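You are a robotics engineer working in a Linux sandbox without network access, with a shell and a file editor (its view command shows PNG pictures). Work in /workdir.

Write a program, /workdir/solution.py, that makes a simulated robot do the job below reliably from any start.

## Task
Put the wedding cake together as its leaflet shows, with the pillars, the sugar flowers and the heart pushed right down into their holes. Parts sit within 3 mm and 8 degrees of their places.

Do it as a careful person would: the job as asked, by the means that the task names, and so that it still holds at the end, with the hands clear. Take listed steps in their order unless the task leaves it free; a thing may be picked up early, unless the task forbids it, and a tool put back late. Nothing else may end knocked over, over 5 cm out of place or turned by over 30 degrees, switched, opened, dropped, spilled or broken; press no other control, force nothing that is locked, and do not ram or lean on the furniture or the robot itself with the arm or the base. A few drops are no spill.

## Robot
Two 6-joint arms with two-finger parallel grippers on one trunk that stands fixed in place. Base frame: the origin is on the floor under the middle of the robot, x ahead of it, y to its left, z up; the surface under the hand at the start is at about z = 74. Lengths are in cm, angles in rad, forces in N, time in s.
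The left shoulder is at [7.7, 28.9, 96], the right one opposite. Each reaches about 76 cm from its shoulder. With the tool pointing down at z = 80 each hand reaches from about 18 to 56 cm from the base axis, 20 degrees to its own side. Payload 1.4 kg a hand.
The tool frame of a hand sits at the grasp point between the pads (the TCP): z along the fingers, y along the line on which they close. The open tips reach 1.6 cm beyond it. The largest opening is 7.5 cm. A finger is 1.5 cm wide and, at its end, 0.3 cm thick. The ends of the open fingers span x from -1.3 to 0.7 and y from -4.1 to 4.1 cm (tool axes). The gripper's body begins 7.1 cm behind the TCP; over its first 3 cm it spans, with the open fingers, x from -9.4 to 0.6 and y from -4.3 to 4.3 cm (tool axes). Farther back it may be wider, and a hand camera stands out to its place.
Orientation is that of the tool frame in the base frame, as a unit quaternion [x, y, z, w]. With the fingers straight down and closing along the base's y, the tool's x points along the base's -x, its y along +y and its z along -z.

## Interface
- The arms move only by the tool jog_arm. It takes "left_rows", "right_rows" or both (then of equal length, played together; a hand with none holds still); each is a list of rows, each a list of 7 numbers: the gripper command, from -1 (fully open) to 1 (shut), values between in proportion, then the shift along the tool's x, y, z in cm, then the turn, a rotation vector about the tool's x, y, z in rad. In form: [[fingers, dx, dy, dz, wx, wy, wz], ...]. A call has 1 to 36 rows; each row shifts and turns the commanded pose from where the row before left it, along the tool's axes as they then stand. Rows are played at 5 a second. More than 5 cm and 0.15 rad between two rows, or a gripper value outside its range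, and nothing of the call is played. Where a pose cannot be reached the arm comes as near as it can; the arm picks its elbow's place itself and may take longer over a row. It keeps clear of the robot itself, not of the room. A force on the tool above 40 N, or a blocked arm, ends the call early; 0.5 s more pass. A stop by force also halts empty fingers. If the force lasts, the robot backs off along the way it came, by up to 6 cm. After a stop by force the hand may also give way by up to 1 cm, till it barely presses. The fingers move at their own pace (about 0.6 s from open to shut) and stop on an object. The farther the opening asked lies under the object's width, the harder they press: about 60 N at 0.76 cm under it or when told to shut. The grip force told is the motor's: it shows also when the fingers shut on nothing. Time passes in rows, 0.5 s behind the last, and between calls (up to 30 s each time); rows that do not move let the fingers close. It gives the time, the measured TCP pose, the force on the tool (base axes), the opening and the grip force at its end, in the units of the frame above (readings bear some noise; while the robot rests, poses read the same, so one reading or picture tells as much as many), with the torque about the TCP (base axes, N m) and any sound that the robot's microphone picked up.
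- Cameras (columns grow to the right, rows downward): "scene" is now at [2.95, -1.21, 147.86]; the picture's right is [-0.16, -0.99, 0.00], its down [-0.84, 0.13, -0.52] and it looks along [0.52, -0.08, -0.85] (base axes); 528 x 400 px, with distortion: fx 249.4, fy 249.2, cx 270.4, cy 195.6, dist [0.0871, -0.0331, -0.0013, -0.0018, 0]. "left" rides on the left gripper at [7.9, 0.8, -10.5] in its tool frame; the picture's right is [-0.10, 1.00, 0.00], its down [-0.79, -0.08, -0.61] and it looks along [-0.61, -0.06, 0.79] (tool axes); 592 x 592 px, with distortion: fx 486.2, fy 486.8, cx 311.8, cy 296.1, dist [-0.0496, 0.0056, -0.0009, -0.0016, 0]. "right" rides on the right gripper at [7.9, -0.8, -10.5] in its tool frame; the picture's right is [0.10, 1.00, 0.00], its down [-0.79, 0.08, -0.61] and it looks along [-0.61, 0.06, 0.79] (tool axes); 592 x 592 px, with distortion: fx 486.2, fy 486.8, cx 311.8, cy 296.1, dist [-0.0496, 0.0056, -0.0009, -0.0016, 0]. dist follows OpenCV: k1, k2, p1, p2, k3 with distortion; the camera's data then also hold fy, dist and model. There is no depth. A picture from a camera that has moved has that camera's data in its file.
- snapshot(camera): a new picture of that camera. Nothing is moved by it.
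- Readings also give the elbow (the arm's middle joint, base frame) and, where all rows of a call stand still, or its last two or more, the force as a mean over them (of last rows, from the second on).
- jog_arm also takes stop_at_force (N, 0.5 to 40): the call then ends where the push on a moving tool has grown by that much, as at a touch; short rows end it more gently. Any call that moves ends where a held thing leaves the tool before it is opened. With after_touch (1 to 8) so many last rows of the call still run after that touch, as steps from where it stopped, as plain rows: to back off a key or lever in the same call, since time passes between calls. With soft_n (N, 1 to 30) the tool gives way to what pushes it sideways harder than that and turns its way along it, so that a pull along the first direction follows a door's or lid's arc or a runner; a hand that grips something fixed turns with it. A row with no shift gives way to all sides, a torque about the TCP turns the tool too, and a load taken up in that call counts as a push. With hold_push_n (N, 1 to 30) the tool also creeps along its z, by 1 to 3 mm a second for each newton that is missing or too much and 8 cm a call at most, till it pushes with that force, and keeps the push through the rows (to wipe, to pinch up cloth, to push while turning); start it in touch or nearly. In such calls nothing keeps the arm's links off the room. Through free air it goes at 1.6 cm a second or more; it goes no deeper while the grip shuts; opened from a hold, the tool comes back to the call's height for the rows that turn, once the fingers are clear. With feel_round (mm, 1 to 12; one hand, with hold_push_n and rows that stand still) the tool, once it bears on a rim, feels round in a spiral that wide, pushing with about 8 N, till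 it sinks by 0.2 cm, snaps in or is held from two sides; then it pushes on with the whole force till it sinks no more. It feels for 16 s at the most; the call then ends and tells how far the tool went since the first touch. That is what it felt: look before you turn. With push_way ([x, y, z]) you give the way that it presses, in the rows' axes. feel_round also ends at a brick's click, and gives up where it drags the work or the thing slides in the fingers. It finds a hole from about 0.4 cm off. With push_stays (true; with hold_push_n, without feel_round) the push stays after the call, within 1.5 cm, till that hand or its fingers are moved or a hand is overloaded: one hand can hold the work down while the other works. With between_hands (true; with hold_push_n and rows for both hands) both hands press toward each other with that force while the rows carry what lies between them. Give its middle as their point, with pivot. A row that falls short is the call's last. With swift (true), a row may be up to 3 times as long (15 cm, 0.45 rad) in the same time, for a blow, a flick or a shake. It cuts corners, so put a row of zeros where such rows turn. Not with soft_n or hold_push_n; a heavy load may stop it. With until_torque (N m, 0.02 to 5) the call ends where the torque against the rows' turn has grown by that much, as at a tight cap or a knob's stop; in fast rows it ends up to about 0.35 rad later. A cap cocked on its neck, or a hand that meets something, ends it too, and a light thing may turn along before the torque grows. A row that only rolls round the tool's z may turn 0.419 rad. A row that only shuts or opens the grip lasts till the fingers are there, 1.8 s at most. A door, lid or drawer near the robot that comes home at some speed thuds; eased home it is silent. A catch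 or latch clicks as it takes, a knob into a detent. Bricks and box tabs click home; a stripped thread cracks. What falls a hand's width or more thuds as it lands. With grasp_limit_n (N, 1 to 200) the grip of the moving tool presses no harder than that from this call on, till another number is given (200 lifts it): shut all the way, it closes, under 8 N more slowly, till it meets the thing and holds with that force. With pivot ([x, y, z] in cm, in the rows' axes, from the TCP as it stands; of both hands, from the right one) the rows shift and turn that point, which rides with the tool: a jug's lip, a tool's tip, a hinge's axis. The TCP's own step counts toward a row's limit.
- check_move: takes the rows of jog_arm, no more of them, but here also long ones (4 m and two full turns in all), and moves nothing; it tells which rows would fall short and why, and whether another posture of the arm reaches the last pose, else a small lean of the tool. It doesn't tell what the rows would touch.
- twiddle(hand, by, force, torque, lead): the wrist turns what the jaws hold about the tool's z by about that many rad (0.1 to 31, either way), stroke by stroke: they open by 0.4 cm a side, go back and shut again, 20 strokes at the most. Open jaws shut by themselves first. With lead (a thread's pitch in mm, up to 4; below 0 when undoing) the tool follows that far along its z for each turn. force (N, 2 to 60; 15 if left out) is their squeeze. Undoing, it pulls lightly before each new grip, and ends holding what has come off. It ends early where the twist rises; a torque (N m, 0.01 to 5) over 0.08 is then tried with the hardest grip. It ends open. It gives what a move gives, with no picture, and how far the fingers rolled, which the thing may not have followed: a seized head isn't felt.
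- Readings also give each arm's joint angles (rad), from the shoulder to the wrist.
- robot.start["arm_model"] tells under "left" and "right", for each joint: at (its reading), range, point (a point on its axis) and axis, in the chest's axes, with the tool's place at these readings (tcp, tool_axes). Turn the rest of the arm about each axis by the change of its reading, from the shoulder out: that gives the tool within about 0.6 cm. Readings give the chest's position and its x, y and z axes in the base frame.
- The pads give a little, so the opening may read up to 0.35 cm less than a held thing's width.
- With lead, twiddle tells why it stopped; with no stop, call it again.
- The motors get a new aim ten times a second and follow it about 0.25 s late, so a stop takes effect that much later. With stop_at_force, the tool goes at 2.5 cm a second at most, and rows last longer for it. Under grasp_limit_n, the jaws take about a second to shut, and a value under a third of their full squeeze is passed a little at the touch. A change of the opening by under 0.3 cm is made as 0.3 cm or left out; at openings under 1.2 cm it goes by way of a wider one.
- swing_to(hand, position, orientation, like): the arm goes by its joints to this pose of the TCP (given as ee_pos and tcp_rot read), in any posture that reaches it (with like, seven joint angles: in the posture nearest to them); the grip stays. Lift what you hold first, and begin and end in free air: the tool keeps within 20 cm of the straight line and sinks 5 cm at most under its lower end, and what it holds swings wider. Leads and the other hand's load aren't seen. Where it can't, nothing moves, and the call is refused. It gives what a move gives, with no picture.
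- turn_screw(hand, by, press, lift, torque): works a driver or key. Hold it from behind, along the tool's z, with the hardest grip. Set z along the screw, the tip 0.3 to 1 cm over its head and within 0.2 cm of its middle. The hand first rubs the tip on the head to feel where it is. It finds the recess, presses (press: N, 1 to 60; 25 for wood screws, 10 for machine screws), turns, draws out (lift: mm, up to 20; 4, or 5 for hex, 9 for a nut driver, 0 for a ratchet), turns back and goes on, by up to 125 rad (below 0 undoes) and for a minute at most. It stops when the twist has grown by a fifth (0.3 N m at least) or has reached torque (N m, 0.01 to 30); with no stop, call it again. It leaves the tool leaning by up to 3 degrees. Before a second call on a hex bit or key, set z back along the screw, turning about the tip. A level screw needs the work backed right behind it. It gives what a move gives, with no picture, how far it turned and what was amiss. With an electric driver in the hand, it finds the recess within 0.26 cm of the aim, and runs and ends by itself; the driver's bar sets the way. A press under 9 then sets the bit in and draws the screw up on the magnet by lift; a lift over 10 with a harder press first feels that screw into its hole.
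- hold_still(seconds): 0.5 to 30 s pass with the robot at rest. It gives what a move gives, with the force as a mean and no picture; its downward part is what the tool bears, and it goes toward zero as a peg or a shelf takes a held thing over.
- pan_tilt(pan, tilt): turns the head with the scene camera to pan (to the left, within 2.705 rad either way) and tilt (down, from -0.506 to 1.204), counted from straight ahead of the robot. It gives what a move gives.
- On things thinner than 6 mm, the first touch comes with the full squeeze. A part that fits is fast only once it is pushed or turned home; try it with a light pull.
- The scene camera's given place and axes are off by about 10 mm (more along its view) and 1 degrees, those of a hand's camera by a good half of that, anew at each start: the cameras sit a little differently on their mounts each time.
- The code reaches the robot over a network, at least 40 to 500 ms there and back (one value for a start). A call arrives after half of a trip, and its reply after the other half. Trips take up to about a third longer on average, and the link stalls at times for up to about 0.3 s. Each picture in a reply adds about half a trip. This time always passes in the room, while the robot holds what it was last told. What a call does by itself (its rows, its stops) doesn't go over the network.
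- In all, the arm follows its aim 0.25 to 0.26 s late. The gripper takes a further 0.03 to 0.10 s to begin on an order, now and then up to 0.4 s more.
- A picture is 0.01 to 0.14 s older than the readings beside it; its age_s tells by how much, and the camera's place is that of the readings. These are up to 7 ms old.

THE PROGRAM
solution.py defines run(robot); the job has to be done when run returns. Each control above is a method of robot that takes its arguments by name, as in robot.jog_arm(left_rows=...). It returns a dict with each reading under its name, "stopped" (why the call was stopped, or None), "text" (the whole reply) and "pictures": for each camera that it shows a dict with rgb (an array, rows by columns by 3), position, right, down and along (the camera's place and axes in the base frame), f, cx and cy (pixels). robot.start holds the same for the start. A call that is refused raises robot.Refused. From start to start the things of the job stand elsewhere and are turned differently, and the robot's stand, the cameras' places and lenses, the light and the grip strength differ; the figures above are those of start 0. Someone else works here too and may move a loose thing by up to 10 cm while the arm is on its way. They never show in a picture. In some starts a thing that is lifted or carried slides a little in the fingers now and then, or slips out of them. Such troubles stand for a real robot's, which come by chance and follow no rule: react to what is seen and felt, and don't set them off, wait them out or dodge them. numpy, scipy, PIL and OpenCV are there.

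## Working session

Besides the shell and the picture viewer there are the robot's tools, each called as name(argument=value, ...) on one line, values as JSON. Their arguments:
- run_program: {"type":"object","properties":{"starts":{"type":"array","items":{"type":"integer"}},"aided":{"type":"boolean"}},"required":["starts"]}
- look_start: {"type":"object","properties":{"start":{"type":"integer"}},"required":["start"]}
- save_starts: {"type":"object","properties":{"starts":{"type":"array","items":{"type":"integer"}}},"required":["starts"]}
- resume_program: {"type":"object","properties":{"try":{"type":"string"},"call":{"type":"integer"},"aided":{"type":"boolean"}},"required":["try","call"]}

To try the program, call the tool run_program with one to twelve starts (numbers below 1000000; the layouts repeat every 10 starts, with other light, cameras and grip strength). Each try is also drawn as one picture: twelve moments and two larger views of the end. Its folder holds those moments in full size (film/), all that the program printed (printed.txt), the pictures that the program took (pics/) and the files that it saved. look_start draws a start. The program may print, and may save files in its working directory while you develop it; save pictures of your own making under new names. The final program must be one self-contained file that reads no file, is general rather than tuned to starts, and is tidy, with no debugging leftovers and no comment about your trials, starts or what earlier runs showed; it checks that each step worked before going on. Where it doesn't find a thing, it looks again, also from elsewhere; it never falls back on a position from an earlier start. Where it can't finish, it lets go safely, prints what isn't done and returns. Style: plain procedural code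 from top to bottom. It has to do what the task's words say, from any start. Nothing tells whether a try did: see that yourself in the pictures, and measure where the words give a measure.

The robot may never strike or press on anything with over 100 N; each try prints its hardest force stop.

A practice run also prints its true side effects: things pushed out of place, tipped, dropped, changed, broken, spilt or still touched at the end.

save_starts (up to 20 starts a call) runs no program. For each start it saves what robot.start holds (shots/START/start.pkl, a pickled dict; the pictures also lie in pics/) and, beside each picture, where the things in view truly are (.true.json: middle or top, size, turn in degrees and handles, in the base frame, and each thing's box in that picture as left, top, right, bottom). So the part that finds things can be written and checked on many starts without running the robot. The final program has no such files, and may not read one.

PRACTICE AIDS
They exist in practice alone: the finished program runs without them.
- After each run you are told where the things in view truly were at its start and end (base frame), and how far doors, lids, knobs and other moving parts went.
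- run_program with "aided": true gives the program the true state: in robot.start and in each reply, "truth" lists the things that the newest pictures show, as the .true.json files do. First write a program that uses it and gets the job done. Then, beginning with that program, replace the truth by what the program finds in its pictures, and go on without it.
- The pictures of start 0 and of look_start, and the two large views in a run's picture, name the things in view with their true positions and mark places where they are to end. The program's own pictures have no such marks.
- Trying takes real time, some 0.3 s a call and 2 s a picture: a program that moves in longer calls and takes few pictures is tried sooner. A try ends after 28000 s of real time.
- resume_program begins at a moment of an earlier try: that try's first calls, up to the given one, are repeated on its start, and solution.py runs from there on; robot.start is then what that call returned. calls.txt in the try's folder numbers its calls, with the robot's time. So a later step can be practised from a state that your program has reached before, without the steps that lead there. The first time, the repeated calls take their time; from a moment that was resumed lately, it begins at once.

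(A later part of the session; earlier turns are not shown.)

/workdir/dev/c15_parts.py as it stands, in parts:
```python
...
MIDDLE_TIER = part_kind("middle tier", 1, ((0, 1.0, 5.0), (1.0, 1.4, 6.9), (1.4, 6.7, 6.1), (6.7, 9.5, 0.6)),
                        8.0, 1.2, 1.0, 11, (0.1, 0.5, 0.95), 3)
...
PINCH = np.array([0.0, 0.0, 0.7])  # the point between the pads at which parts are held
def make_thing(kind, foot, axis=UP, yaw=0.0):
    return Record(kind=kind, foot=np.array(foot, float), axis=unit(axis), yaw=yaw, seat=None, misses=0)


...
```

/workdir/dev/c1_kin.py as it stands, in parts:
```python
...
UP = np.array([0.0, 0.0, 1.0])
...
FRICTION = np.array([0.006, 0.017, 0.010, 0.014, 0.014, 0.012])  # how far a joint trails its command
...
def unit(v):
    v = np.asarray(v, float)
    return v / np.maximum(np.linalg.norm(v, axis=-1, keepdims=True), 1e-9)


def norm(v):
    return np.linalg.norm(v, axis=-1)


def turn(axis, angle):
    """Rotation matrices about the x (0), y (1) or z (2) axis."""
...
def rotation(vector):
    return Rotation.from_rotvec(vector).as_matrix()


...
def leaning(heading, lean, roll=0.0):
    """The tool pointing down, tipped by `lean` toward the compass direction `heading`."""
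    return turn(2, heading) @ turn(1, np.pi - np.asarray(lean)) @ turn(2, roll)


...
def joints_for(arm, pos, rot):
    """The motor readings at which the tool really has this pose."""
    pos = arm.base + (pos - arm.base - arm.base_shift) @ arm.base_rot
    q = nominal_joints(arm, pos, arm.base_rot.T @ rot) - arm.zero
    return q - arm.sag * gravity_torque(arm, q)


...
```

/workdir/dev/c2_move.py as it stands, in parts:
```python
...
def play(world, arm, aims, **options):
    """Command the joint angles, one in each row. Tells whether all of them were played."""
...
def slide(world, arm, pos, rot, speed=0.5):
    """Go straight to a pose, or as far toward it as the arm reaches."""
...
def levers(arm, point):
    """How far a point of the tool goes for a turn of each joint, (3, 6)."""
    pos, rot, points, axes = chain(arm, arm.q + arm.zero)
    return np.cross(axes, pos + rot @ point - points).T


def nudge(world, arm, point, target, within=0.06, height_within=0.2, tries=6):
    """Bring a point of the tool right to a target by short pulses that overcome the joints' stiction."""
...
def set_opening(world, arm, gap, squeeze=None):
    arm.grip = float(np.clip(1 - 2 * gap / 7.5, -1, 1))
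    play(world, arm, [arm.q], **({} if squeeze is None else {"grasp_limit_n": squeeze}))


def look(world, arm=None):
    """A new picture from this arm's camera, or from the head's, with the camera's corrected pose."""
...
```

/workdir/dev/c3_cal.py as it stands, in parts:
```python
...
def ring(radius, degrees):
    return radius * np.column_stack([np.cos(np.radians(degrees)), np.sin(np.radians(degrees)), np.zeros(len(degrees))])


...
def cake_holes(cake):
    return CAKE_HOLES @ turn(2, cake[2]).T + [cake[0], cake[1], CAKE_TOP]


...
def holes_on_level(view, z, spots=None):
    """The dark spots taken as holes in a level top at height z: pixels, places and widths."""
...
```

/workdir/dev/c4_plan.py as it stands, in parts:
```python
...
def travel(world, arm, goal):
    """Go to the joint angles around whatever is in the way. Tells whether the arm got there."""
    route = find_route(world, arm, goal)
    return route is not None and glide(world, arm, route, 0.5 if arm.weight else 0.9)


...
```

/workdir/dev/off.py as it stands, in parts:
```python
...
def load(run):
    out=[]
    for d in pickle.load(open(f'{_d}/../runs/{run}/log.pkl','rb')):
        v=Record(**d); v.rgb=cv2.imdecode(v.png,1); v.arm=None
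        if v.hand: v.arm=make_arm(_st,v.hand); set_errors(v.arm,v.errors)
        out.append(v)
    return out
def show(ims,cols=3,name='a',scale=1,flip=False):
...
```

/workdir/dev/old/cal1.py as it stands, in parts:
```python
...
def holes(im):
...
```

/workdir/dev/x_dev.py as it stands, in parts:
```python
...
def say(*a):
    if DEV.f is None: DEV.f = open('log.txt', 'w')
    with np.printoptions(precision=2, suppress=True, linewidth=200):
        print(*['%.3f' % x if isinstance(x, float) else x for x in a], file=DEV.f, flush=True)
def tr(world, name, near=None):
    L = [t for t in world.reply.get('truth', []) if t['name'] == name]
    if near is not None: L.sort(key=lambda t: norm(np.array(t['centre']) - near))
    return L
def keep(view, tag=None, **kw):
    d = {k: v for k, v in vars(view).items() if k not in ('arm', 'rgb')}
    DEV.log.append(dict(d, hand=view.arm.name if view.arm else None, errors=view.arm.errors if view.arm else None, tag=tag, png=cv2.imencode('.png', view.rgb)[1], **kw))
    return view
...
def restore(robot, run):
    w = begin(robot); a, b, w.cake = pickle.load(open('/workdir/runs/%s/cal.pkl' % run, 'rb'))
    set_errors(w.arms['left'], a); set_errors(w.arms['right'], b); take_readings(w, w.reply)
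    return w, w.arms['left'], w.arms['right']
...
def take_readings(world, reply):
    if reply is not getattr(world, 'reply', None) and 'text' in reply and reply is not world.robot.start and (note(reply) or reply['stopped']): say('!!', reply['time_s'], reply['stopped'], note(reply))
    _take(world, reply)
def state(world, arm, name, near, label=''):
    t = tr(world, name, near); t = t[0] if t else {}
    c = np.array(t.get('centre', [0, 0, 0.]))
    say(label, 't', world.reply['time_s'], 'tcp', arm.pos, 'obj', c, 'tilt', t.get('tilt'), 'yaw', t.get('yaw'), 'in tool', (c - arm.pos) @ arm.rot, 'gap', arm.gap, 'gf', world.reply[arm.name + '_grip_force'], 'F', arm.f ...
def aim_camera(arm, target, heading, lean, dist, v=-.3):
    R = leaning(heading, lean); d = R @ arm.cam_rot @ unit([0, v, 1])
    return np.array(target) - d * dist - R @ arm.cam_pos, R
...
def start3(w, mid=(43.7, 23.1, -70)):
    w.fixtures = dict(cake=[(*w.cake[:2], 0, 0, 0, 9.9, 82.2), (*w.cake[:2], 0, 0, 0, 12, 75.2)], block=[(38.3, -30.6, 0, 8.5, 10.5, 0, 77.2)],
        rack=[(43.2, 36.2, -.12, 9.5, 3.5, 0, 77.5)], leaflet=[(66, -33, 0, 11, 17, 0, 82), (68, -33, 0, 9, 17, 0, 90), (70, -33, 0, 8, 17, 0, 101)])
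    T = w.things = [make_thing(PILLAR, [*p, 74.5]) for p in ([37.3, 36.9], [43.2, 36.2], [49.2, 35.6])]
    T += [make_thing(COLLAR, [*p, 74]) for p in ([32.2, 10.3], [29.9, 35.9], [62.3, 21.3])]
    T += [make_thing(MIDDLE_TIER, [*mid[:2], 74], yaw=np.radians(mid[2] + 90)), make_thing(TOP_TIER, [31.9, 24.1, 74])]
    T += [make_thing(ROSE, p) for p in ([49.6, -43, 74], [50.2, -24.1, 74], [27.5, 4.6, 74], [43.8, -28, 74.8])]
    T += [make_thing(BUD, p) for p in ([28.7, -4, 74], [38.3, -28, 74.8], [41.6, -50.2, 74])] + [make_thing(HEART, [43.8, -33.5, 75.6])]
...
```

```bash
cd /workdir; cat runs/022_start3/log.txt | cut -c1-220
```

```text
True
--- lifted (0.23, 0, 0) t 201.200 tcp [42.93 23.22 84.89] obj [42.9 23.1 81.1] tilt 1 yaw -72.000 in tool [ 1.77 -0.14  3.35] gap 0.970 gf 7.800 F [-0.2 -0.6 -5.8]
over t 215.500 tcp [45.34 -5.28 95.81] obj [45.  -5.1 92.2] tilt 4 yaw -95.000 in tool [ 2.04 -0.01  3.  ] gap 0.970 gf 6.800 F [ 2.6 -3.3 -3.1]
over t 224.700 tcp [45.77 -5.29 96.29] obj [45.6 -5.2 92.5] tilt 0 yaw -91.000 in tool [1.92 0.02 3.27] gap 0.970 gf 7.300 F [-0.1  0.  -4.4]
down t 226.700 tcp [45.93 -5.47 96.27] obj [45.7 -5.4 92.4] tilt 0 yaw -91.000 in tool [ 2.02 -0.01  3.31] gap 0.970 gf 7.200 F [ 5.2 -5.   1.7]
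released t 228.100 tcp [45.81 -5.48 96.24] obj [45.4 -5.8 92.2] tilt 7 yaw -93.000 in tool [ 2.11 -0.42  3.46] gap 2.980 gf 0.200 F [ 1.  -0.7  0.8]
released t 230.300 tcp [44.35 -4.83 99.51] obj [45.4 -5.8 92.1] tilt 7 yaw -93.000 in tool [ 2.3  -0.52  7.17] gap 2.980 gf 0.000 F [-0.8  1.2 -1.6]
--- lifted (0.23, 0.2, 0) t 241.700 tcp [44.9  -5.6  99.39] obj [44.8 -5.6 95.3] tilt 1 yaw -97.000 in tool [ 2.05 -0.02  3.54] gap 0.970 gf 8.900 F [-4.8  4.9 -6.7]
over t 251.300 tcp [45.23 -5.13 96.27] obj [45.4 -5.2 92.5] tilt 1 yaw -90.000 in tool [1.6  0.   3.42] gap 0.950 gf 8.000 F [ 3.2 -3.  -2.7]
over t 258.500 tcp [45.18 -5.15 96.25] obj [45.4 -5.2 92.5] tilt 0 yaw -91.000 in tool [1.59 0.03 3.4 ] gap 0.950 gf 8.400 F [-1.5  1.1 -5.9]
down t 260.500 tcp [45.2  -5.13 96.23] obj [45.3 -5.1 92.5] tilt 1 yaw -91.000 in tool [1.71 0.04 3.32] gap 0.950 gf 8.500 F [-4.7  4.3 -6.8]
released t 261.900 tcp [45.34 -5.16 96.62] obj [45.6 -5.  91.5] tilt 0 yaw -90.000 in tool [2.32 0.23 4.57] gap 2.950 gf 0.100 F [ 2.  -1.7  1.2]
released t 263.900 tcp [43.75 -4.33 99.37] obj [45.6 -5.  91.5] tilt 0 yaw -90.000 in tool [1.88 0.16 7.89] gap 2.950 gf 0.000 F [ 2.2 -2.9  1.1]
--- lifted (0.23, 0, 2.5) t 272.000 tcp [45.01 -4.78 97.97] obj [45.1 -4.8 93.5] tilt 1 yaw -91.000 in tool [2.03 0.06 3.98] gap 1.000 gf 7.800 F [-3.8  4.6 -8. ]
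over t 281.100 tcp [44.81 -4.94 96.59] obj [45.1 -4.9 92.5] tilt 0 yaw -90.000 in tool [1.72 0.2  3.72] gap 0.950 gf 9.200 F [ 0.9 -1.4 -5.1]
over t 290.100 tcp [45.   -5.19 96.85] obj [45.2 -5.2 92.7] tilt 0 yaw -88.000 in tool [1.8  0.11 3.75] gap 0.950 gf 9.100 F [ 1.   0.2 -3.6]
down t 292.100 tcp [45.13 -5.19 96.56] obj [45.3 -5.3 92.4] tilt 1 yaw -89.000 in tool [1.79 0.01 3.76] gap 0.950 gf 8.600 F [ 2.  -2.5 -1.6]
released t 293.600 tcp [45.14 -5.22 96.58] obj [44.3 -5.  91.8] tilt 7 yaw -83.000 in tool [ 3.02 -0.11  3.81] gap 2.950 gf 0.100 F [ 0.4 -1.   0.1]
released t 295.500 tcp [43.52 -4.38 99.78] obj [44.3 -5.  91.8] tilt 7 yaw -83.000 in tool [ 2.92 -0.21  7.49] gap 2.950 gf 0.100 F [ 1.1 -2.   1.3]
--- lifted (0.45, 0, 0) t 307.100 tcp [43.65 -4.79 98.71] obj [43.4 -4.6 94.7] tilt 3 yaw -86.000 in tool [2.17 0.1  3.38] gap 0.970 gf 8.600 F [-5.1  5.  -8.5]
over t 317.900 tcp [45.43 -5.63 96.43] obj [45.3 -5.4 92.5] tilt 1 yaw -93.000 in tool [2.05 0.13 3.37] gap 0.950 gf 8.600 F [ 4.1 -3.8 -0.8]
over t 327.100 tcp [45.36 -5.56 96.55] obj [45.2 -5.3 92.6] tilt 0 yaw -90.000 in tool [2.09 0.18 3.37] gap 0.950 gf 7.900 F [-0.7  1.  -5.1]
down t 329.000 tcp [45.35 -5.49 96.4 ] obj [45.2 -5.3 92.5] tilt 0 yaw -90.000 in tool [2.01 0.12 3.34] gap 0.950 gf 7.500 F [ 0.4 -0.1 -4.5]
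released t 330.000 tcp [45.41 -5.69 96.5 ] obj [45.  -5.7 92.1] tilt 7 yaw -88.000 in tool [ 2.42 -0.15  3.7 ] gap 2.950 gf 0.100 F [ 0.1 -0.5 -1. ]
released t 332.000 tcp [43.78 -4.89 99.73] obj [45.4 -4.9 91.5] tilt 0 yaw -90.000 in tool [2.56 0.59 7.97] gap 2.950 gf 0.000 F [-1.9  2.2 -2.5]
--- lifted (0.05, 0, 0) t 343.700 tcp [44.78 -4.66 98.21] obj [44.9 -4.7 93.9] tilt 2 yaw -91.000 in tool [1.92 0.05 3.86] gap 1.000 gf 7.500 F [-1.5  1.2 -6.2]
over t 354.700 tcp [45.3  -4.86 96.47] obj [45.5 -5.  92.4] tilt 1 yaw -92.000 in tool [ 1.62 -0.04  3.74] gap 0.950 gf 8.800 F [ 2.3 -3.  -2.8]
over t 358.700 tcp [45.38 -4.93 96.78] obj [45.5 -5.  92.5] tilt 1 yaw -90.000 in tool [ 1.79 -0.01  3.89] gap 0.950 gf 8.800 F [ 0.  -0.8 -4.4]
down t 360.600 tcp [45.42 -4.94 96.45] obj [45.5 -5.  92.4] tilt 0 yaw -91.000 in tool [ 1.72 -0.02  3.66] gap 0.950 gf 9.000 F [ 5.6 -4.7  1.8]
released t 362.100 tcp [45.34 -4.83 96.26] obj [45.7 -4.4 91.6] tilt 0 yaw -91.000 in tool [1.94 0.54 4.24] gap 2.950 gf 0.100 F [ 3.2 -3.9  1.3]
released t 364.100 tcp [43.93 -4.   99.36] obj [45.7 -4.4 91.6] tilt 0 yaw -91.000 in tool [1.87 0.38 7.73] gap 2.950 gf 0.100 F [ 3.3 -2.8  2.1]
```

```bash
cd /workdir; dev/o <<'E'
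V=load('022_start3')
L=[v for v in V if v.hand=='left']
for v,z in zip(L,[94.5,94.5,94.7,94.6,94.5]):
    px,pl,wd=holes_on_level(v,z); d=pl[:,:2]-[45.4,-5.2]
    print(np.column_stack([d@ring(1,[60])[0,:2],d@ring(1,[330])[0,:2],wd]).tolist().__repr__()[:0], np.column_stack([d@ring(1,[60])[0,:2],d@ring(1,[330])[0,:2],wd])[norm(d)<6].ravel())
R=[v for v in V if v.hand=='right']
show([v.rgb[::-1,::-1][240:470,170:400] for v in R]+[cv2.resize(L[0].rgb[::-1,::-1],(230,230))],8,scale=1.05)
E
```

```text
 [-1.82 -3.83  0.53  3.79  0.32  0.53 -5.56  1.27  0.41]
 [-1.84 -4.32  0.51  3.52 -0.24  0.51 -5.09  0.27  0.39]
 [-2.2  -4.34  0.51  3.37 -0.67  0.51 -5.46  0.58  0.4 ]
 [-2.33 -4.14  0.53  3.3  -0.03  0.53 -5.76  1.06  0.41]
 [-1.72 -3.98  0.53  3.88  0.17  0.53 -5.39  1.73  0.43]
```

View /workdir/v/a.png

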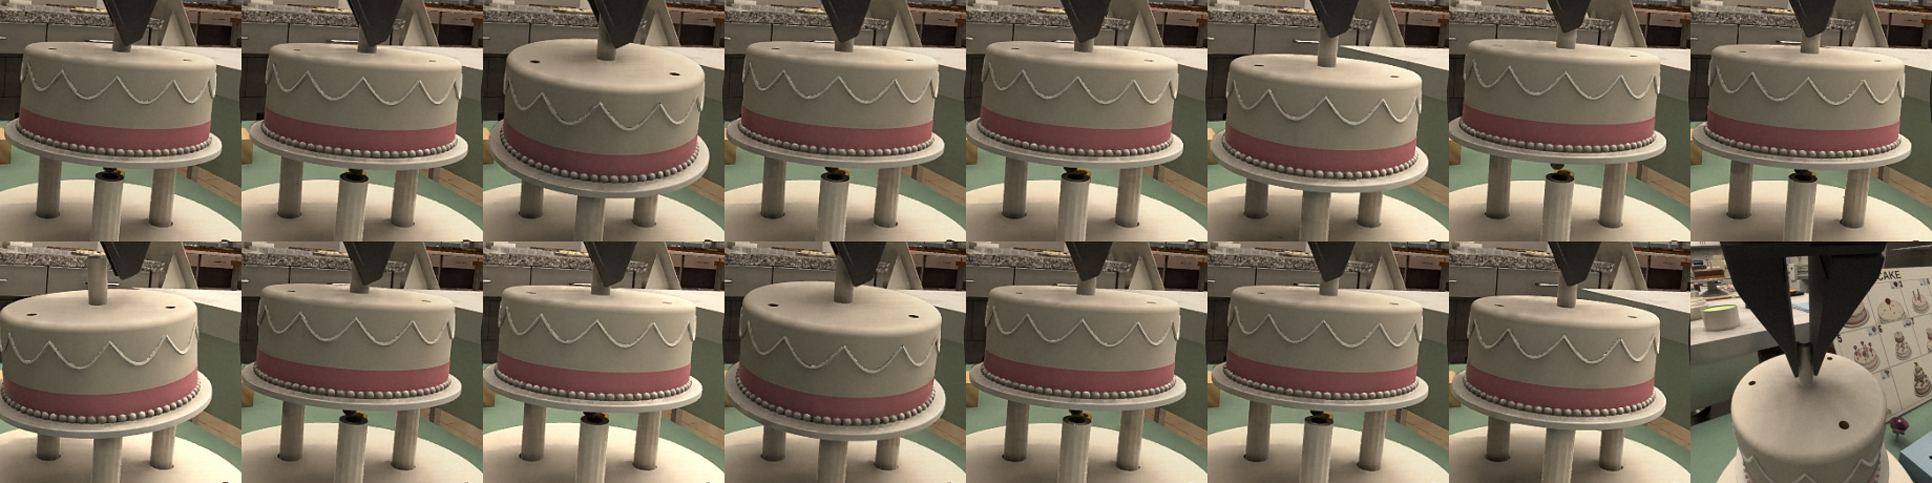

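```bash
cd /workdir; cat > dev/e16.py <<'E'
def sink(w, arm, point, depth, rows=3):
    start = arm.q; step = -depth / levers(arm, point)[2, 1]; e = np.eye(6)[1]
    play(w, arm, [start + e * (step * (i + 1) / rows + FRICTION[1] * np.sign(step)) for i in range(rows)] + [start + e * (step + FRICTION[1] * np.sign(step)), start + e * step])
def run(robot):
    w, L, R = restore(robot, '006_start3'); start3(w); holes = cake_holes(w.cake); name = 'middle cake tier'
    for thing, hole in zip(w.things[:3], holes[[8, 6, 7]]): thing.foot = np.array([*hole[:2], 75.2])
    thing = w.things[6]; C0 = np.array([45.5, -5, 87.7]); ax = ring(1, [60])[0]; pe = ring(1, [330])[0]
    say(travel(w, R, joints_for(R, *aim_camera(R, C0, 1.0, .8, 33, -.2))))
    for n, (a, b, yaw) in enumerate([(0, 0, 0), (0, .2, 0), (0, 0, 2.5), (.2, 0, 0), (-.2, 0, 0)]):
        t = tr(w, name)[0]; c = np.array(t['centre']); thing = make_thing(MIDDLE_TIER, c - 4.75 * UP); C = C0 + (2.3 + a) * ax + b * pe
        w.things = [x for x in w.things if x.kind is not MIDDLE_TIER]
        rot0 = leaning(np.radians(t['yaw'] + 90 - 30), .6); H = thing.foot + 8 * UP; p = H - rot0 @ PINCH; L.grip = .2
        if n == 0: assert travel(w, L, joints_for(L, p - 5 * rot0[:, 2], rot0))
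        slide(w, L, p, rot0); nudge(w, L, PINCH, H, .1); set_opening(w, L, 0, 11); L.load = Record(kind=MIDDLE_TIER, foot=(thing.foot - L.pos) @ L.rot * [1, 0, 1], axis=unit(UP @ L.rot * [1, 0, 1]))
        take_readings(w, w.robot.hold_still(seconds=1)); L.weight = 4.0; slide(w, L, p + 4 * UP, rot0, .3); state(w, L, name, L.pos, '--- lifted %s' % ((a, b, yaw),))
        T = rotation(np.cross(UP, ax) * .17)
        rot = T @ turn(2, np.radians(-90 + yaw - tr(w, name)[0]['yaw'])) @ L.rot; off = 1.86 * (T @ ax) @ rot; tip = L.load.foot + off
        if n == 0: assert travel(w, L, joints_for(L, C - rot @ tip + 3.5 * UP, rot))
        slide(w, L, C - rot @ tip + 1.5 * UP, rot, .3)
        for k in range(2):
            t = tr(w, name)[0]; tilt = np.radians(t['tilt']); T = rotation(np.cross(UP, ax) * tilt)
            tip = (np.array(t['centre']) + T @ (-4.75 * UP + 1.86 * ax) - L.pos) @ L.rot; rot = turn(2, np.radians(-90 + yaw - t['yaw'])) @ L.rot
            if abs(-90 + yaw - t['yaw']) > .7: slide(w, L, C - rot @ tip + 1 * UP, rot, .3)
            say(nudge(w, L, tip, C + [0, 0, .6], .06, .25)); state(w, L, name, L.pos, 'over')
        keep(look(w, L), 'over'); keep(look(w, R), 'over')
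        for k in range(2): sink(w, L, tip, (L.pos + L.rot @ tip - C)[2] + .35 + .5 * k); state(w, L, name, L.pos, 'down'); say('    tip', L.pos + L.rot @ tip - C)
        keep(look(w, R), 'down')
        L.weight = 0; L.load = None; set_opening(w, L, 1.7); state(w, L, name, C, 'caged'); keep(look(w, R), 'cage')
        set_opening(w, L, 3); set_opening(w, L, 4.5); state(w, L, name, C, 'released'); keep(look(w, R), 'rel')
        slide(w, L, L.pos - 4 * L.rot[:, 2], rot); state(w, L, name, C, 'released')
E
./mk dev/e16.py
```

```text
(no output)
```

resume_program(try="runs/017_start3", call=133, aided=true)

```text
start 3: the program ran to its end; ended at 381 s after 158 calls; force stops 0; side effects: none; picture: runs/023_start3/film.png
truly, at the start (base frame, cm): bottom cake tier middle [45.5, -5.0, 78.1], turned -90.0 degrees; middle cake tier middle [50.0, 17.9, 78.7], turned -71.0 degrees; top cake tier middle [31.9, 24.1, 76.6], turned -147.0 degrees; cake pillar middle [37.3, 36.9, 80.7], turned -97.0 degrees; pillar collar middle [62.3, 21.3, 74.8], turned -114.0 degrees; cake pillar middle [43.2, 36.2, 80.7], turned -97.0 degrees; pillar collar middle [32.2, 10.3, 74.8], turned 9.0 degrees; cake pillar middle [49.2, 35.6, 80.7], turned -97.0 degrees; pillar collar middle [29.9, 35.9, 74.8], turned 8.0 degrees; sugar rose middle [49.6, -43.0, 76.2], turned 149.0 degrees; sugar rose middle [50.2, -24.1, 76.2], turned -104.0 degrees; sugar rose middle [28.6, -50.0, 75.0], turned -96.0 degrees; sugar rose middle [27.5, 4.6, 76.2], turned -7.0 degrees; sugar rose middle [32.9, -42.2, 76.1], turned 58.0 degrees; sugar rose middle [43.8, -28.0, 77.0], turned -90.0 degrees; sugar rosebud middle [28.7, -4.0, 76.1], turned -23.0 degrees
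truly, at the end (base frame, cm): bottom cake tier middle [45.5, -4.9, 78.1], turned -90.0 degrees; middle cake tier middle [45.8, -4.3, 91.6], turned -91.0 degrees; top cake tier middle [31.9, 24.1, 76.6], turned -147.0 degrees; cake pillar middle [43.1, -9.0, 81.5], turned -146.0 degrees; pillar collar middle [62.3, 21.3, 74.8], turned -114.0 degrees; cake pillar middle [50.2, -4.8, 81.5], turned -147.0 degrees; pillar collar middle [32.2, 10.3, 74.8], turned 9.0 degrees; cake pillar middle [43.3, -0.8, 81.5], turned -147.0 degrees; pillar collar middle [29.9, 35.9, 74.8], turned 8.0 degrees; sugar rose middle [49.6, -43.0, 76.2], turned 149.0 degrees; sugar rose middle [50.2, -24.1, 76.2], turned -104.0 degrees; sugar rose middle [28.6, -50.0, 75.0], turned -96.0 degrees; sugar rose middle [27.5, 4.6, 76.2], turned -7.0 degrees; sugar rose middle [32.9, -42.2, 76.1], turned 58.0 degrees; sugar rose middle [43.8, -28.0, 77.0], turned -90.0 degrees; sugar rosebud middle [28.7, -4.0, 76.1], turned -23.0 degrees
```

```bash
cd /workdir; cat runs/023_start3/log.txt | cut -c1-220 | sed 's/in tool.*gap/gap/'
```

```text
True
--- lifted (0, 0, 0) t 201.200 tcp [42.82 23.2  85.72] obj [42.9 23.1 81.9] tilt 1 yaw -72.000 gap 0.970 gf 7.700 F [-0.7 -0.3 -5.5]
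[ 0.01 -0.05 -0.03]
over t 214.000 tcp [46.47 -3.47 96.98] obj [46.  -3.8 93.3] tilt 9 yaw -90.000 gap 0.970 gf 8.300 F [ 0.  -0.1 -4.5]
[-0.03 -0.04 -0.08]
over t 216.400 tcp [46.57 -3.55 97.04] obj [46.2 -3.9 93.4] tilt 9 yaw -90.000 gap 0.970 gf 7.800 F [ 2.8 -1.8 -3.5]
down t 218.300 tcp [46.6  -3.47 96.04] obj [46.1 -3.9 92.4] tilt 10 yaw -90.000 gap 0.970 gf 7.600 F [ 0.   0.7 -4.3]
    tip [-0.08  0.22 -0.32]
down t 219.900 tcp [46.54 -3.4  95.88] obj [46.  -3.9 92.2] tilt 10 yaw -91.000 gap 0.970 gf 8.400 F [-2.2  1.5 -4.9]
    tip [-0.17  0.32 -0.48]
caged t 221.400 tcp [46.31 -3.92 96.02] obj [45.8 -4.3 91.6] tilt 2 yaw -91.000 gap 1.700 gf 0.700 F [-2.8  0.9 -1. ]
released t 223.200 tcp [46.2  -4.   96.05] obj [45.8 -4.3 91.7] tilt 2 yaw -90.000 gap 4.500 gf 0.100 F [-1.6  1.4 -0.1]
released t 225.200 tcp [44.94 -2.6  99.18] obj [45.8 -4.3 91.7] tilt 2 yaw -90.000 gap 4.500 gf 0.000 F [ 2.6 -2.5  2.2]
--- lifted (0, 0.2, 0) t 238.400 tcp [45.28 -3.93 99.66] obj [45.6 -3.7 95.5] tilt 1 yaw -92.000 gap 1.000 gf 6.900 F [-4.1  4.8 -8.1]
[ 0.11 -0.1   0.15]
over t 249.800 tcp [46.3  -3.42 96.96] obj [46.2 -3.8 92.8] tilt 9 yaw -90.000 gap 1.000 gf 6.900 F [-2.2  0.6 -5.4]
[ 0.01 -0.21  0.65]
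over t 257.000 tcp [46.33 -3.42 96.79] obj [46.3 -3.9 92.9] tilt 9 yaw -91.000 gap 1.000 gf 7.100 F [ 3.8 -2.7 -2.8]
down t 259.000 tcp [46.23 -3.37 96.71] obj [46.2 -3.8 92.8] tilt 9 yaw -91.000 gap 1.000 gf 6.800 F [-1.7  1.9 -5.5]
    tip [-0.14  0.3  -0.13]
down t 260.600 tcp [46.21 -3.31 96.36] obj [46.1 -3.8 92.3] tilt 9 yaw -91.000 gap 1.000 gf 7.100 F [-1.9  0.9 -5. ]
    tip [-0.23  0.4  -0.48]
caged t 262.100 tcp [45.78 -3.67 96.37] obj [45.8 -4.3 91.6] tilt 2 yaw -91.000 gap 1.700 gf 0.900 F [-1.6  0.3 -0.8]
released t 264.800 tcp [45.64 -3.77 96.41] obj [45.8 -4.3 91.7] tilt 2 yaw -90.000 gap 4.500 gf 0.100 F [-0.8 -0.2 -1. ]
released t 266.800 tcp [44.36 -2.25 99.35] obj [45.8 -4.3 91.7] tilt 2 yaw -90.000 gap 4.500 gf 0.100 F [ 2.8 -2.6  1. ]
--- lifted (0, 0, 2.5) t 278.100 tcp [45.33 -3.87 99.3 ] obj [45.4 -3.5 95.5] tilt 1 yaw -94.000 gap 0.970 gf 7.000 F [-1.1  2.4 -5.7]
[ 0.02 -0.04  0.24]
over t 287.900 tcp [46.09 -3.47 96.64] obj [46.  -3.7 93.1] tilt 9 yaw -87.000 gap 0.970 gf 7.600 F [ 1.1 -1.3 -3.9]
[ 0.11 -0.    0.13]
over t 295.100 tcp [46.12 -3.6  96.7 ] obj [45.9 -3.9 93.1] tilt 10 yaw -87.000 gap 0.970 gf 7.500 F [ 0.6 -1.  -3.2]
down t 297.100 tcp [46.1  -3.58 96.41] obj [45.8 -3.9 92.7] tilt 10 yaw -88.000 gap 0.970 gf 7.500 F [-3.2  2.5 -4.8]
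    tip [-0.16  0.07  0.18]
down t 298.700 tcp [46.09 -3.6  96.36] obj [45.8 -3.9 92.6] tilt 9 yaw -88.000 gap 0.970 gf 7.000 F [-4.3  2.7 -3.7]
    tip [-0.19  0.05  0.13]
caged t 300.100 tcp [45.81 -3.76 96.46] obj [45.8 -4.3 91.6] tilt 1 yaw -91.000 gap 1.700 gf 0.600 F [-1.6 -0.3 -0.5]
released t 302.400 tcp [45.8  -3.87 96.54] obj [45.8 -4.3 91.6] tilt 1 yaw -91.000 gap 4.470 gf 0.100 F [-2.2  2.1 -0.7]
released t 304.400 tcp [44.43 -2.42 99.56] obj [45.8 -4.3 91.6] tilt 1 yaw -91.000 gap 4.470 gf 0.100 F [ 1.6 -1.   0.5]
--- lifted (0.2, 0, 0) t 315.600 tcp [45.35 -3.99 99.57] obj [45.7 -3.7 95.9] tilt 1 yaw -93.000 gap 0.950 gf 9.500 F [-0.8  0.9 -5.6]
[ 0.27 -0.23  0.33]
over t 325.500 tcp [45.93 -3.07 96.42] obj [45.9 -3.5 93. ] tilt 9 yaw -90.000 gap 0.950 gf 9.400 F [-0.3  1.1 -4.8]
[-0.04 -0.09  0.21]
over t 332.900 tcp [46.17 -3.23 96.49] obj [46.2 -3.7 93.1] tilt 9 yaw -90.000 gap 0.950 gf 9.200 F [ 1.2 -1.1 -2.8]
down t 334.800 tcp [46.32 -3.28 96.3 ] obj [46.2 -3.6 92.6] tilt 9 yaw -90.000 gap 0.950 gf 9.600 F [ 0.6 -0.6 -3.6]
    tip [0.18 0.06 0.21]
down t 336.400 tcp [46.34 -3.16 95.57] obj [46.1 -3.6 91.9] tilt 9 yaw -91.000 gap 0.950 gf 9.100 F [-4.  3. -6.]
    tip [ 0.1   0.25 -0.53]
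caged t 337.900 tcp [46.01 -3.37 95.66] obj [45.9 -4.1 91.7] tilt 4 yaw -91.000 gap 1.680 gf 0.900 F [-1.1  0.5 -0.9]
released t 339.800 tcp [46.01 -3.37 95.66] obj [45.9 -4.1 91.8] tilt 5 yaw -91.000 gap 4.470 gf 0.000 F [ 0.1  0.2 -0.8]
released t 341.800 tcp [44.65 -1.97 98.62] obj [45.9 -4.1 91.8] tilt 5 yaw -91.000 gap 4.470 gf 0.000 F [ 0.8 -0.4  0.6]
--- lifted (-0.2, 0, 0) t 355.100 tcp [45.45 -3.75 99.52] obj [45.5 -3.5 95.4] tilt 1 yaw -93.000 gap 0.970 gf 7.500 F [-0.1  0.  -4.1]
[0.07 0.03 0.34]
over t 364.800 tcp [46.06 -3.62 96.79] obj [45.8 -4.  92.9] tilt 9 yaw -90.000 gap 0.970 gf 8.400 F [-3.6  3.  -7.3]
[0.05 0.04 0.28]
over t 372.000 tcp [46.16 -3.74 96.89] obj [45.9 -4.1 93. ] tilt 10 yaw -90.000 gap 0.970 gf 7.800 F [ 0.6 -1.1 -4.5]
down t 373.900 tcp [46.14 -3.75 96.72] obj [45.9 -4.1 92.7] tilt 10 yaw -90.000 gap 0.970 gf 7.200 F [ 0.3  0.3 -2.3]
    tip [-0.09 -0.02  0.15]
down t 375.500 tcp [46.1  -3.77 96.66] obj [45.9 -4.1 92.7] tilt 9 yaw -91.000 gap 0.970 gf 7.700 F [-4.6  2.5 -3.6]
    tip [-0.14 -0.04  0.09]
caged t 377.000 tcp [45.97 -3.87 96.75] obj [45.8 -4.3 91.6] tilt 1 yaw -91.000 gap 1.680 gf 0.200 F [-2.   0.6 -0.4]
released t 379.000 tcp [45.97 -3.89 96.77] obj [45.8 -4.3 91.6] tilt 1 yaw -91.000 gap 4.470 gf 0.200 F [0.  0.1 0.1]
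released t 380.900 tcp [44.59 -2.45 99.56] obj [45.8 -4.3 91.6] tilt 1 yaw -91.000 gap 4.470 gf 0.100 F [ 3.8 -3.9  2.1]
```

```bash
cd /workdir; dev/o <<'E'
V=load('023_start3')
R=[v for v in V if v.hand=='right']
show([v.rgb[::-1,::-1][240:470,170:400] for v in R[:4]+R[12:16]],4,scale=2)
E
```

```text
(no output)
```

View /workdir/v/a.png

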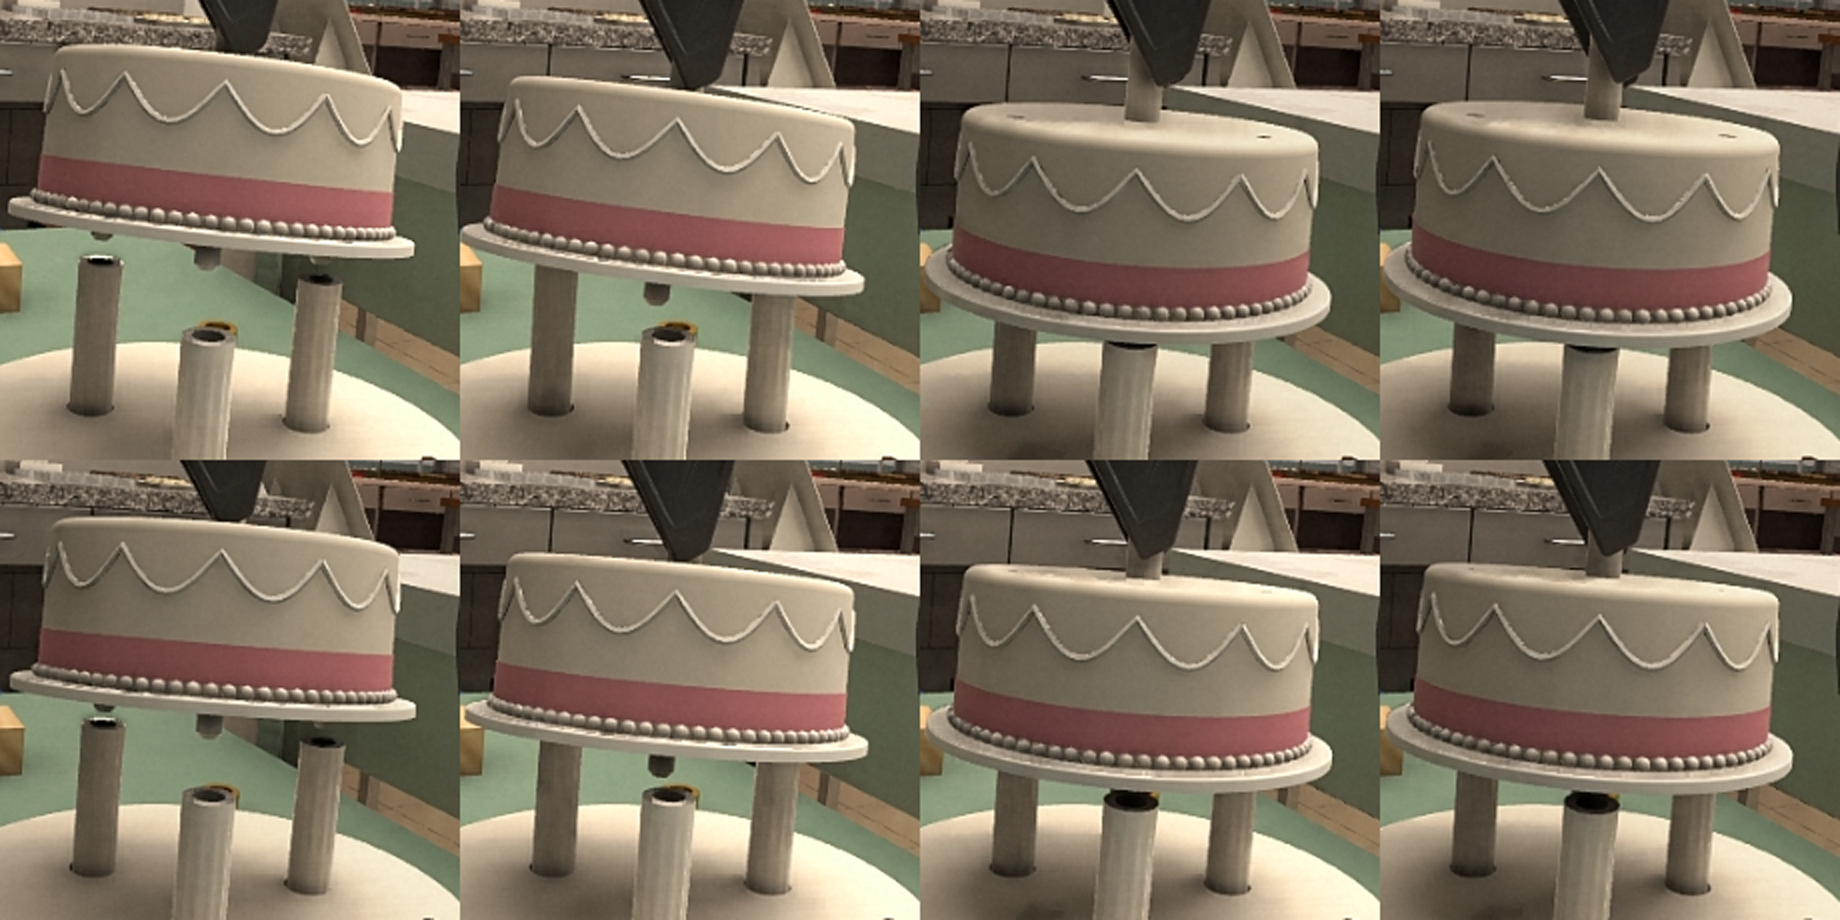

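```bash
cd /workdir; python3 - <<'E'
s=open('dev/e16.py').read()
i=s.index("        L.weight = 0; L.load = None; set_opening(w, L, 1.7)")
s=s[:i]+'''        L.weight = 0; L.load = None; p, r = L.pos, L.rot; pre = [1.0, .7, 1.3, 1, 1][n]
        q = joints_for(L, p + pre * ax, r); q = L.q + (q - joints_for(L, p, r))
        play(w, L, [q]); state(w, L, name, C, 'preload'); L.grip = 1 - 1.45 / 3.75; play(w, L, [q] * 6); state(w, L, name, C, 'caged'); keep(look(w, R), 'cage')
        take_readings(w, robot.hold_still(seconds=1.5)); state(w, L, name, C, 'caged'); keep(look(w, R), 'cage')
        slide(w, L, p - 1.0 * ax, r, .15); state(w, L, name, C, 'lowered')
        set_opening(w, L, 4.5); state(w, L, name, C, 'released'); keep(look(w, R), 'rel')
        slide(w, L, L.pos - 4 * L.rot[:, 2], rot); state(w, L, name, C, 'released')
'''
s=s.replace("+ .35 + .5 * k","+ .5 + .5 * k").replace("C + [0, 0, .6], .06, .25","C + [0, 0, .7], .06, .3")
open('dev/e17.py','w').write(s)
E
./mk dev/e17.py
```

```text
(no output)
```

resume_program(try="runs/017_start3", call=133, aided=true)

```text
start 3: the program ran to its end; ended at 385 s after 155 calls; force stops 0; side effects: none; picture: runs/024_start3/film.png
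truly, at the start (base frame, cm): bottom cake tier middle [45.5, -5.0, 78.1], turned -90.0 degrees; middle cake tier middle [50.0, 17.9, 78.7], turned -71.0 degrees; top cake tier middle [31.9, 24.1, 76.6], turned -147.0 degrees; cake pillar middle [37.3, 36.9, 80.7], turned -97.0 degrees; pillar collar middle [62.3, 21.3, 74.8], turned -114.0 degrees; cake pillar middle [43.2, 36.2, 80.7], turned -97.0 degrees; pillar collar middle [32.2, 10.3, 74.8], turned 9.0 degrees; cake pillar middle [49.2, 35.6, 80.7], turned -97.0 degrees; pillar collar middle [29.9, 35.9, 74.8], turned 8.0 degrees; sugar rose middle [49.6, -43.0, 76.2], turned 149.0 degrees; sugar rose middle [50.2, -24.1, 76.2], turned -104.0 degrees; sugar rose middle [28.6, -50.0, 75.0], turned -96.0 degrees; sugar rose middle [27.5, 4.6, 76.2], turned -7.0 degrees; sugar rose middle [32.9, -42.2, 76.1], turned 58.0 degrees; sugar rose middle [43.8, -28.0, 77.0], turned -90.0 degrees; sugar rosebud middle [28.7, -4.0, 76.1], turned -23.0 degrees
truly, at the end (base frame, cm): bottom cake tier middle [45.5, -5.0, 78.1], turned -90.0 degrees; middle cake tier middle [45.5, -5.0, 91.5], turned -90.0 degrees; top cake tier middle [31.9, 24.1, 76.6], turned -147.0 degrees; cake pillar middle [43.2, -9.1, 81.4], turned -169.0 degrees; pillar collar middle [62.3, 21.3, 74.8], turned -114.0 degrees; cake pillar middle [50.1, -5.1, 81.4], turned -147.0 degrees; pillar collar middle [32.2, 10.3, 74.8], turned 9.0 degrees; cake pillar middle [43.2, -1.1, 81.4], turned -146.0 degrees; pillar collar middle [29.9, 35.9, 74.8], turned 8.0 degrees; sugar rose middle [49.6, -43.0, 76.2], turned 149.0 degrees; sugar rose middle [50.2, -24.1, 76.2], turned -104.0 degrees; sugar rose middle [28.6, -50.0, 75.0], turned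 -96.0 degrees; sugar rose middle [27.5, 4.6, 76.2], turned -7.0 degrees; sugar rose middle [32.9, -42.2, 76.1], turned 58.0 degrees; sugar rose middle [43.8, -28.0, 77.0], turned -90.0 degrees; sugar rosebud middle [28.7, -4.0, 76.1], turned -23.0 degrees
```

```bash
cd /workdir; cat runs/024_start3/log.txt | cut -c1-220 | sed 's/in tool.*gap/gap/; s/ F .*//' | grep -v '^\[\|^over'
```

```text
True
--- lifted (0, 0, 0) t 201.400 tcp [42.87 23.29 85.7 ] obj [42.9 23.2 81.9] tilt 1 yaw -72.000 gap 0.970 gf 8.400
down t 218.600 tcp [46.52 -3.5  95.87] obj [46.  -3.9 92.2] tilt 9 yaw -91.000 gap 0.970 gf 7.400
    tip [-0.18  0.25 -0.47]
down t 220.200 tcp [46.46 -3.39 95.65] obj [46.  -3.8 92. ] tilt 9 yaw -92.000 gap 0.970 gf 7.800
    tip [-0.3   0.39 -0.68]
preload t 221.200 tcp [46.48 -3.   95.58] obj [46.1 -3.7 92. ] tilt 9 yaw -92.000 gap 0.970 gf 8.100
caged t 223.600 tcp [46.26 -3.42 95.6 ] obj [45.9 -4.2 91.9] tilt 8 yaw -90.000 gap 1.480 gf 1.100
caged t 225.900 tcp [46.26 -3.43 95.61] obj [45.9 -4.2 91.9] tilt 8 yaw -90.000 gap 1.480 gf 0.700
lowered t 228.000 tcp [45.66 -4.42 95.86] obj [45.6 -4.7 91.6] tilt 0 yaw -90.000 gap 1.500 gf 1.100
released t 228.800 tcp [45.64 -4.44 95.87] obj [45.5 -5.1 91.5] tilt 0 yaw -90.000 gap 4.500 gf 0.100
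released t 230.800 tcp [44.22 -3.01 98.93] obj [45.5 -5.1 91.5] tilt 0 yaw -90.000 gap 4.500 gf 0.000
--- lifted (0, 0.2, 0) t 242.500 tcp [44.81 -4.78 99.21] obj [44.9 -4.6 94.9] tilt 1 yaw -91.000 gap 1.000 gf 7.000
down t 254.500 tcp [46.32 -3.4  96.86] obj [46.2 -3.9 92.7] tilt 9 yaw -90.000 gap 1.000 gf 6.700
    tip [-0.22  0.17 -0.04]
down t 256.600 tcp [46.15 -3.25 96.16] obj [46.  -3.8 92. ] tilt 9 yaw -91.000 gap 0.970 gf 9.200
    tip [-0.5   0.43 -0.74]
preload t 257.600 tcp [46.15 -2.81 96.02] obj [46.  -3.7 91.9] tilt 9 yaw -92.000 gap 0.950 gf 8.800
caged t 260.400 tcp [45.96 -3.35 96.08] obj [45.8 -4.2 91.9] tilt 7 yaw -90.000 gap 1.480 gf 0.700
caged t 262.700 tcp [45.95 -3.36 96.08] obj [45.8 -4.3 91.9] tilt 7 yaw -90.000 gap 1.480 gf 0.900
lowered t 264.700 tcp [45.29 -4.18 96.07] obj [45.6 -4.7 91.6] tilt 0 yaw -90.000 gap 1.450 gf 0.000
released t 265.500 tcp [45.24 -4.22 96.08] obj [45.5 -5.  91.5] tilt 0 yaw -90.000 gap 4.450 gf 0.200
released t 267.400 tcp [43.87 -2.84 99.12] obj [45.5 -5.  91.5] tilt 0 yaw -90.000 gap 4.450 gf 0.000
--- lifted (0, 0, 2.5) t 277.400 tcp [44.72 -4.49 99.21] obj [44.9 -4.5 95. ] tilt 1 yaw -91.000 gap 1.000 gf 7.300
down t 296.300 tcp [46.03 -3.16 96.75] obj [46.1 -3.8 92.7] tilt 8 yaw -89.000 gap 0.970 gf 8.200
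    tip [0.04 0.28 0.19]
down t 297.900 tcp [46.   -3.14 96.66] obj [46.1 -3.8 92.6] tilt 8 yaw -90.000 gap 0.950 gf 8.200
    tip [0.   0.31 0.1 ]
preload t 298.800 tcp [45.72 -2.53 96.08] obj [45.8 -3.6 92. ] tilt 9 yaw -92.000 gap 0.950 gf 8.000
caged t 301.500 tcp [45.63 -3.02 96.16] obj [45.9 -4.2 91.9] tilt 8 yaw -90.000 gap 1.480 gf 1.200
caged t 303.700 tcp [45.63 -3.03 96.16] obj [45.9 -4.2 91.9] tilt 8 yaw -90.000 gap 1.480 gf 0.300
lowered t 305.700 tcp [45.15 -4.08 96.7 ] obj [45.7 -4.8 91.6] tilt 0 yaw -90.000 gap 1.450 gf 0.600
released t 306.500 tcp [45.12 -4.1  96.71] obj [45.5 -5.  91.5] tilt 0 yaw -90.000 gap 4.450 gf 0.000
released t 308.400 tcp [43.53 -2.67 99.32] obj [45.5 -5.  91.5] tilt 0 yaw -90.000 gap 4.450 gf 0.100
--- lifted (0.2, 0, 0) t 318.900 tcp [44.76 -4.55 99.3 ] obj [44.9 -4.6 95. ] tilt 1 yaw -91.000 gap 1.000 gf 6.600
down t 339.400 tcp [46.24 -2.87 97.07] obj [46.1 -3.5 92.8] tilt 9 yaw -90.000 gap 0.970 gf 8.500
    tip [-0.07  0.23  0.43]
down t 341.100 tcp [46.25 -2.84 96.84] obj [46.1 -3.5 92.7] tilt 9 yaw -91.000 gap 0.970 gf 8.600
    tip [-0.08  0.28  0.2 ]
preload t 342.000 tcp [46.26 -2.49 96.83] obj [46.1 -3.4 92.7] tilt 9 yaw -91.000 gap 0.970 gf 8.800
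caged t 344.900 tcp [46.12 -2.61 96.78] obj [46.  -2.9 91.5] tilt 0 yaw -92.000 gap 1.450 gf 0.100
caged t 347.100 tcp [46.13 -2.61 96.78] obj [46.  -2.9 91.5] tilt 0 yaw -92.000 gap 1.450 gf 0.100
lowered t 349.100 tcp [45.77 -3.15 96.74] obj [45.9 -3.1 91.6] tilt 0 yaw -92.000 gap 1.480 gf 0.600
released t 350.400 tcp [45.82 -3.1  96.76] obj [46.  -2.9 91.5] tilt 0 yaw -92.000 gap 4.470 gf 0.000
released t 352.400 tcp [44.04 -1.72 99.55] obj [46.  -2.9 91.5] tilt 0 yaw -92.000 gap 4.470 gf 0.000
--- lifted (-0.2, 0, 0) t 360.800 tcp [45.3  -2.39 98.89] obj [45.3 -2.2 95. ] tilt 1 yaw -94.000 gap 0.950 gf 8.700
down t 372.300 tcp [46.23 -3.41 96.6 ] obj [45.9 -4.  92.8] tilt 9 yaw -90.000 gap 0.950 gf 8.600
    tip [-0.    0.14  0.29]
down t 373.900 tcp [46.18 -3.42 95.68] obj [46.  -4.  91.9] tilt 8 yaw -91.000 gap 0.950 gf 8.600
    tip [-0.18  0.23 -0.64]
preload t 374.900 tcp [46.17 -3.06 95.65] obj [46.1 -3.9 91.9] tilt 9 yaw -91.000 gap 0.950 gf 8.500
caged t 377.700 tcp [45.94 -3.47 95.68] obj [45.8 -4.2 91.8] tilt 5 yaw -91.000 gap 1.480 gf 1.000
caged t 380.000 tcp [45.93 -3.48 95.69] obj [45.8 -4.2 91.8] tilt 5 yaw -91.000 gap 1.450 gf 0.700
lowered t 381.900 tcp [45.23 -4.29 95.63] obj [45.5 -4.8 91.6] tilt 0 yaw -90.000 gap 1.450 gf 0.000
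released t 383.300 tcp [45.18 -4.33 95.65] obj [45.5 -5.  91.5] tilt 0 yaw -90.000 gap 4.450 gf 0.000
released t 385.200 tcp [43.55 -2.99 98.68] obj [45.5 -5.  91.5] tilt 0 yaw -90.000 gap 4.450 gf 0.000
```

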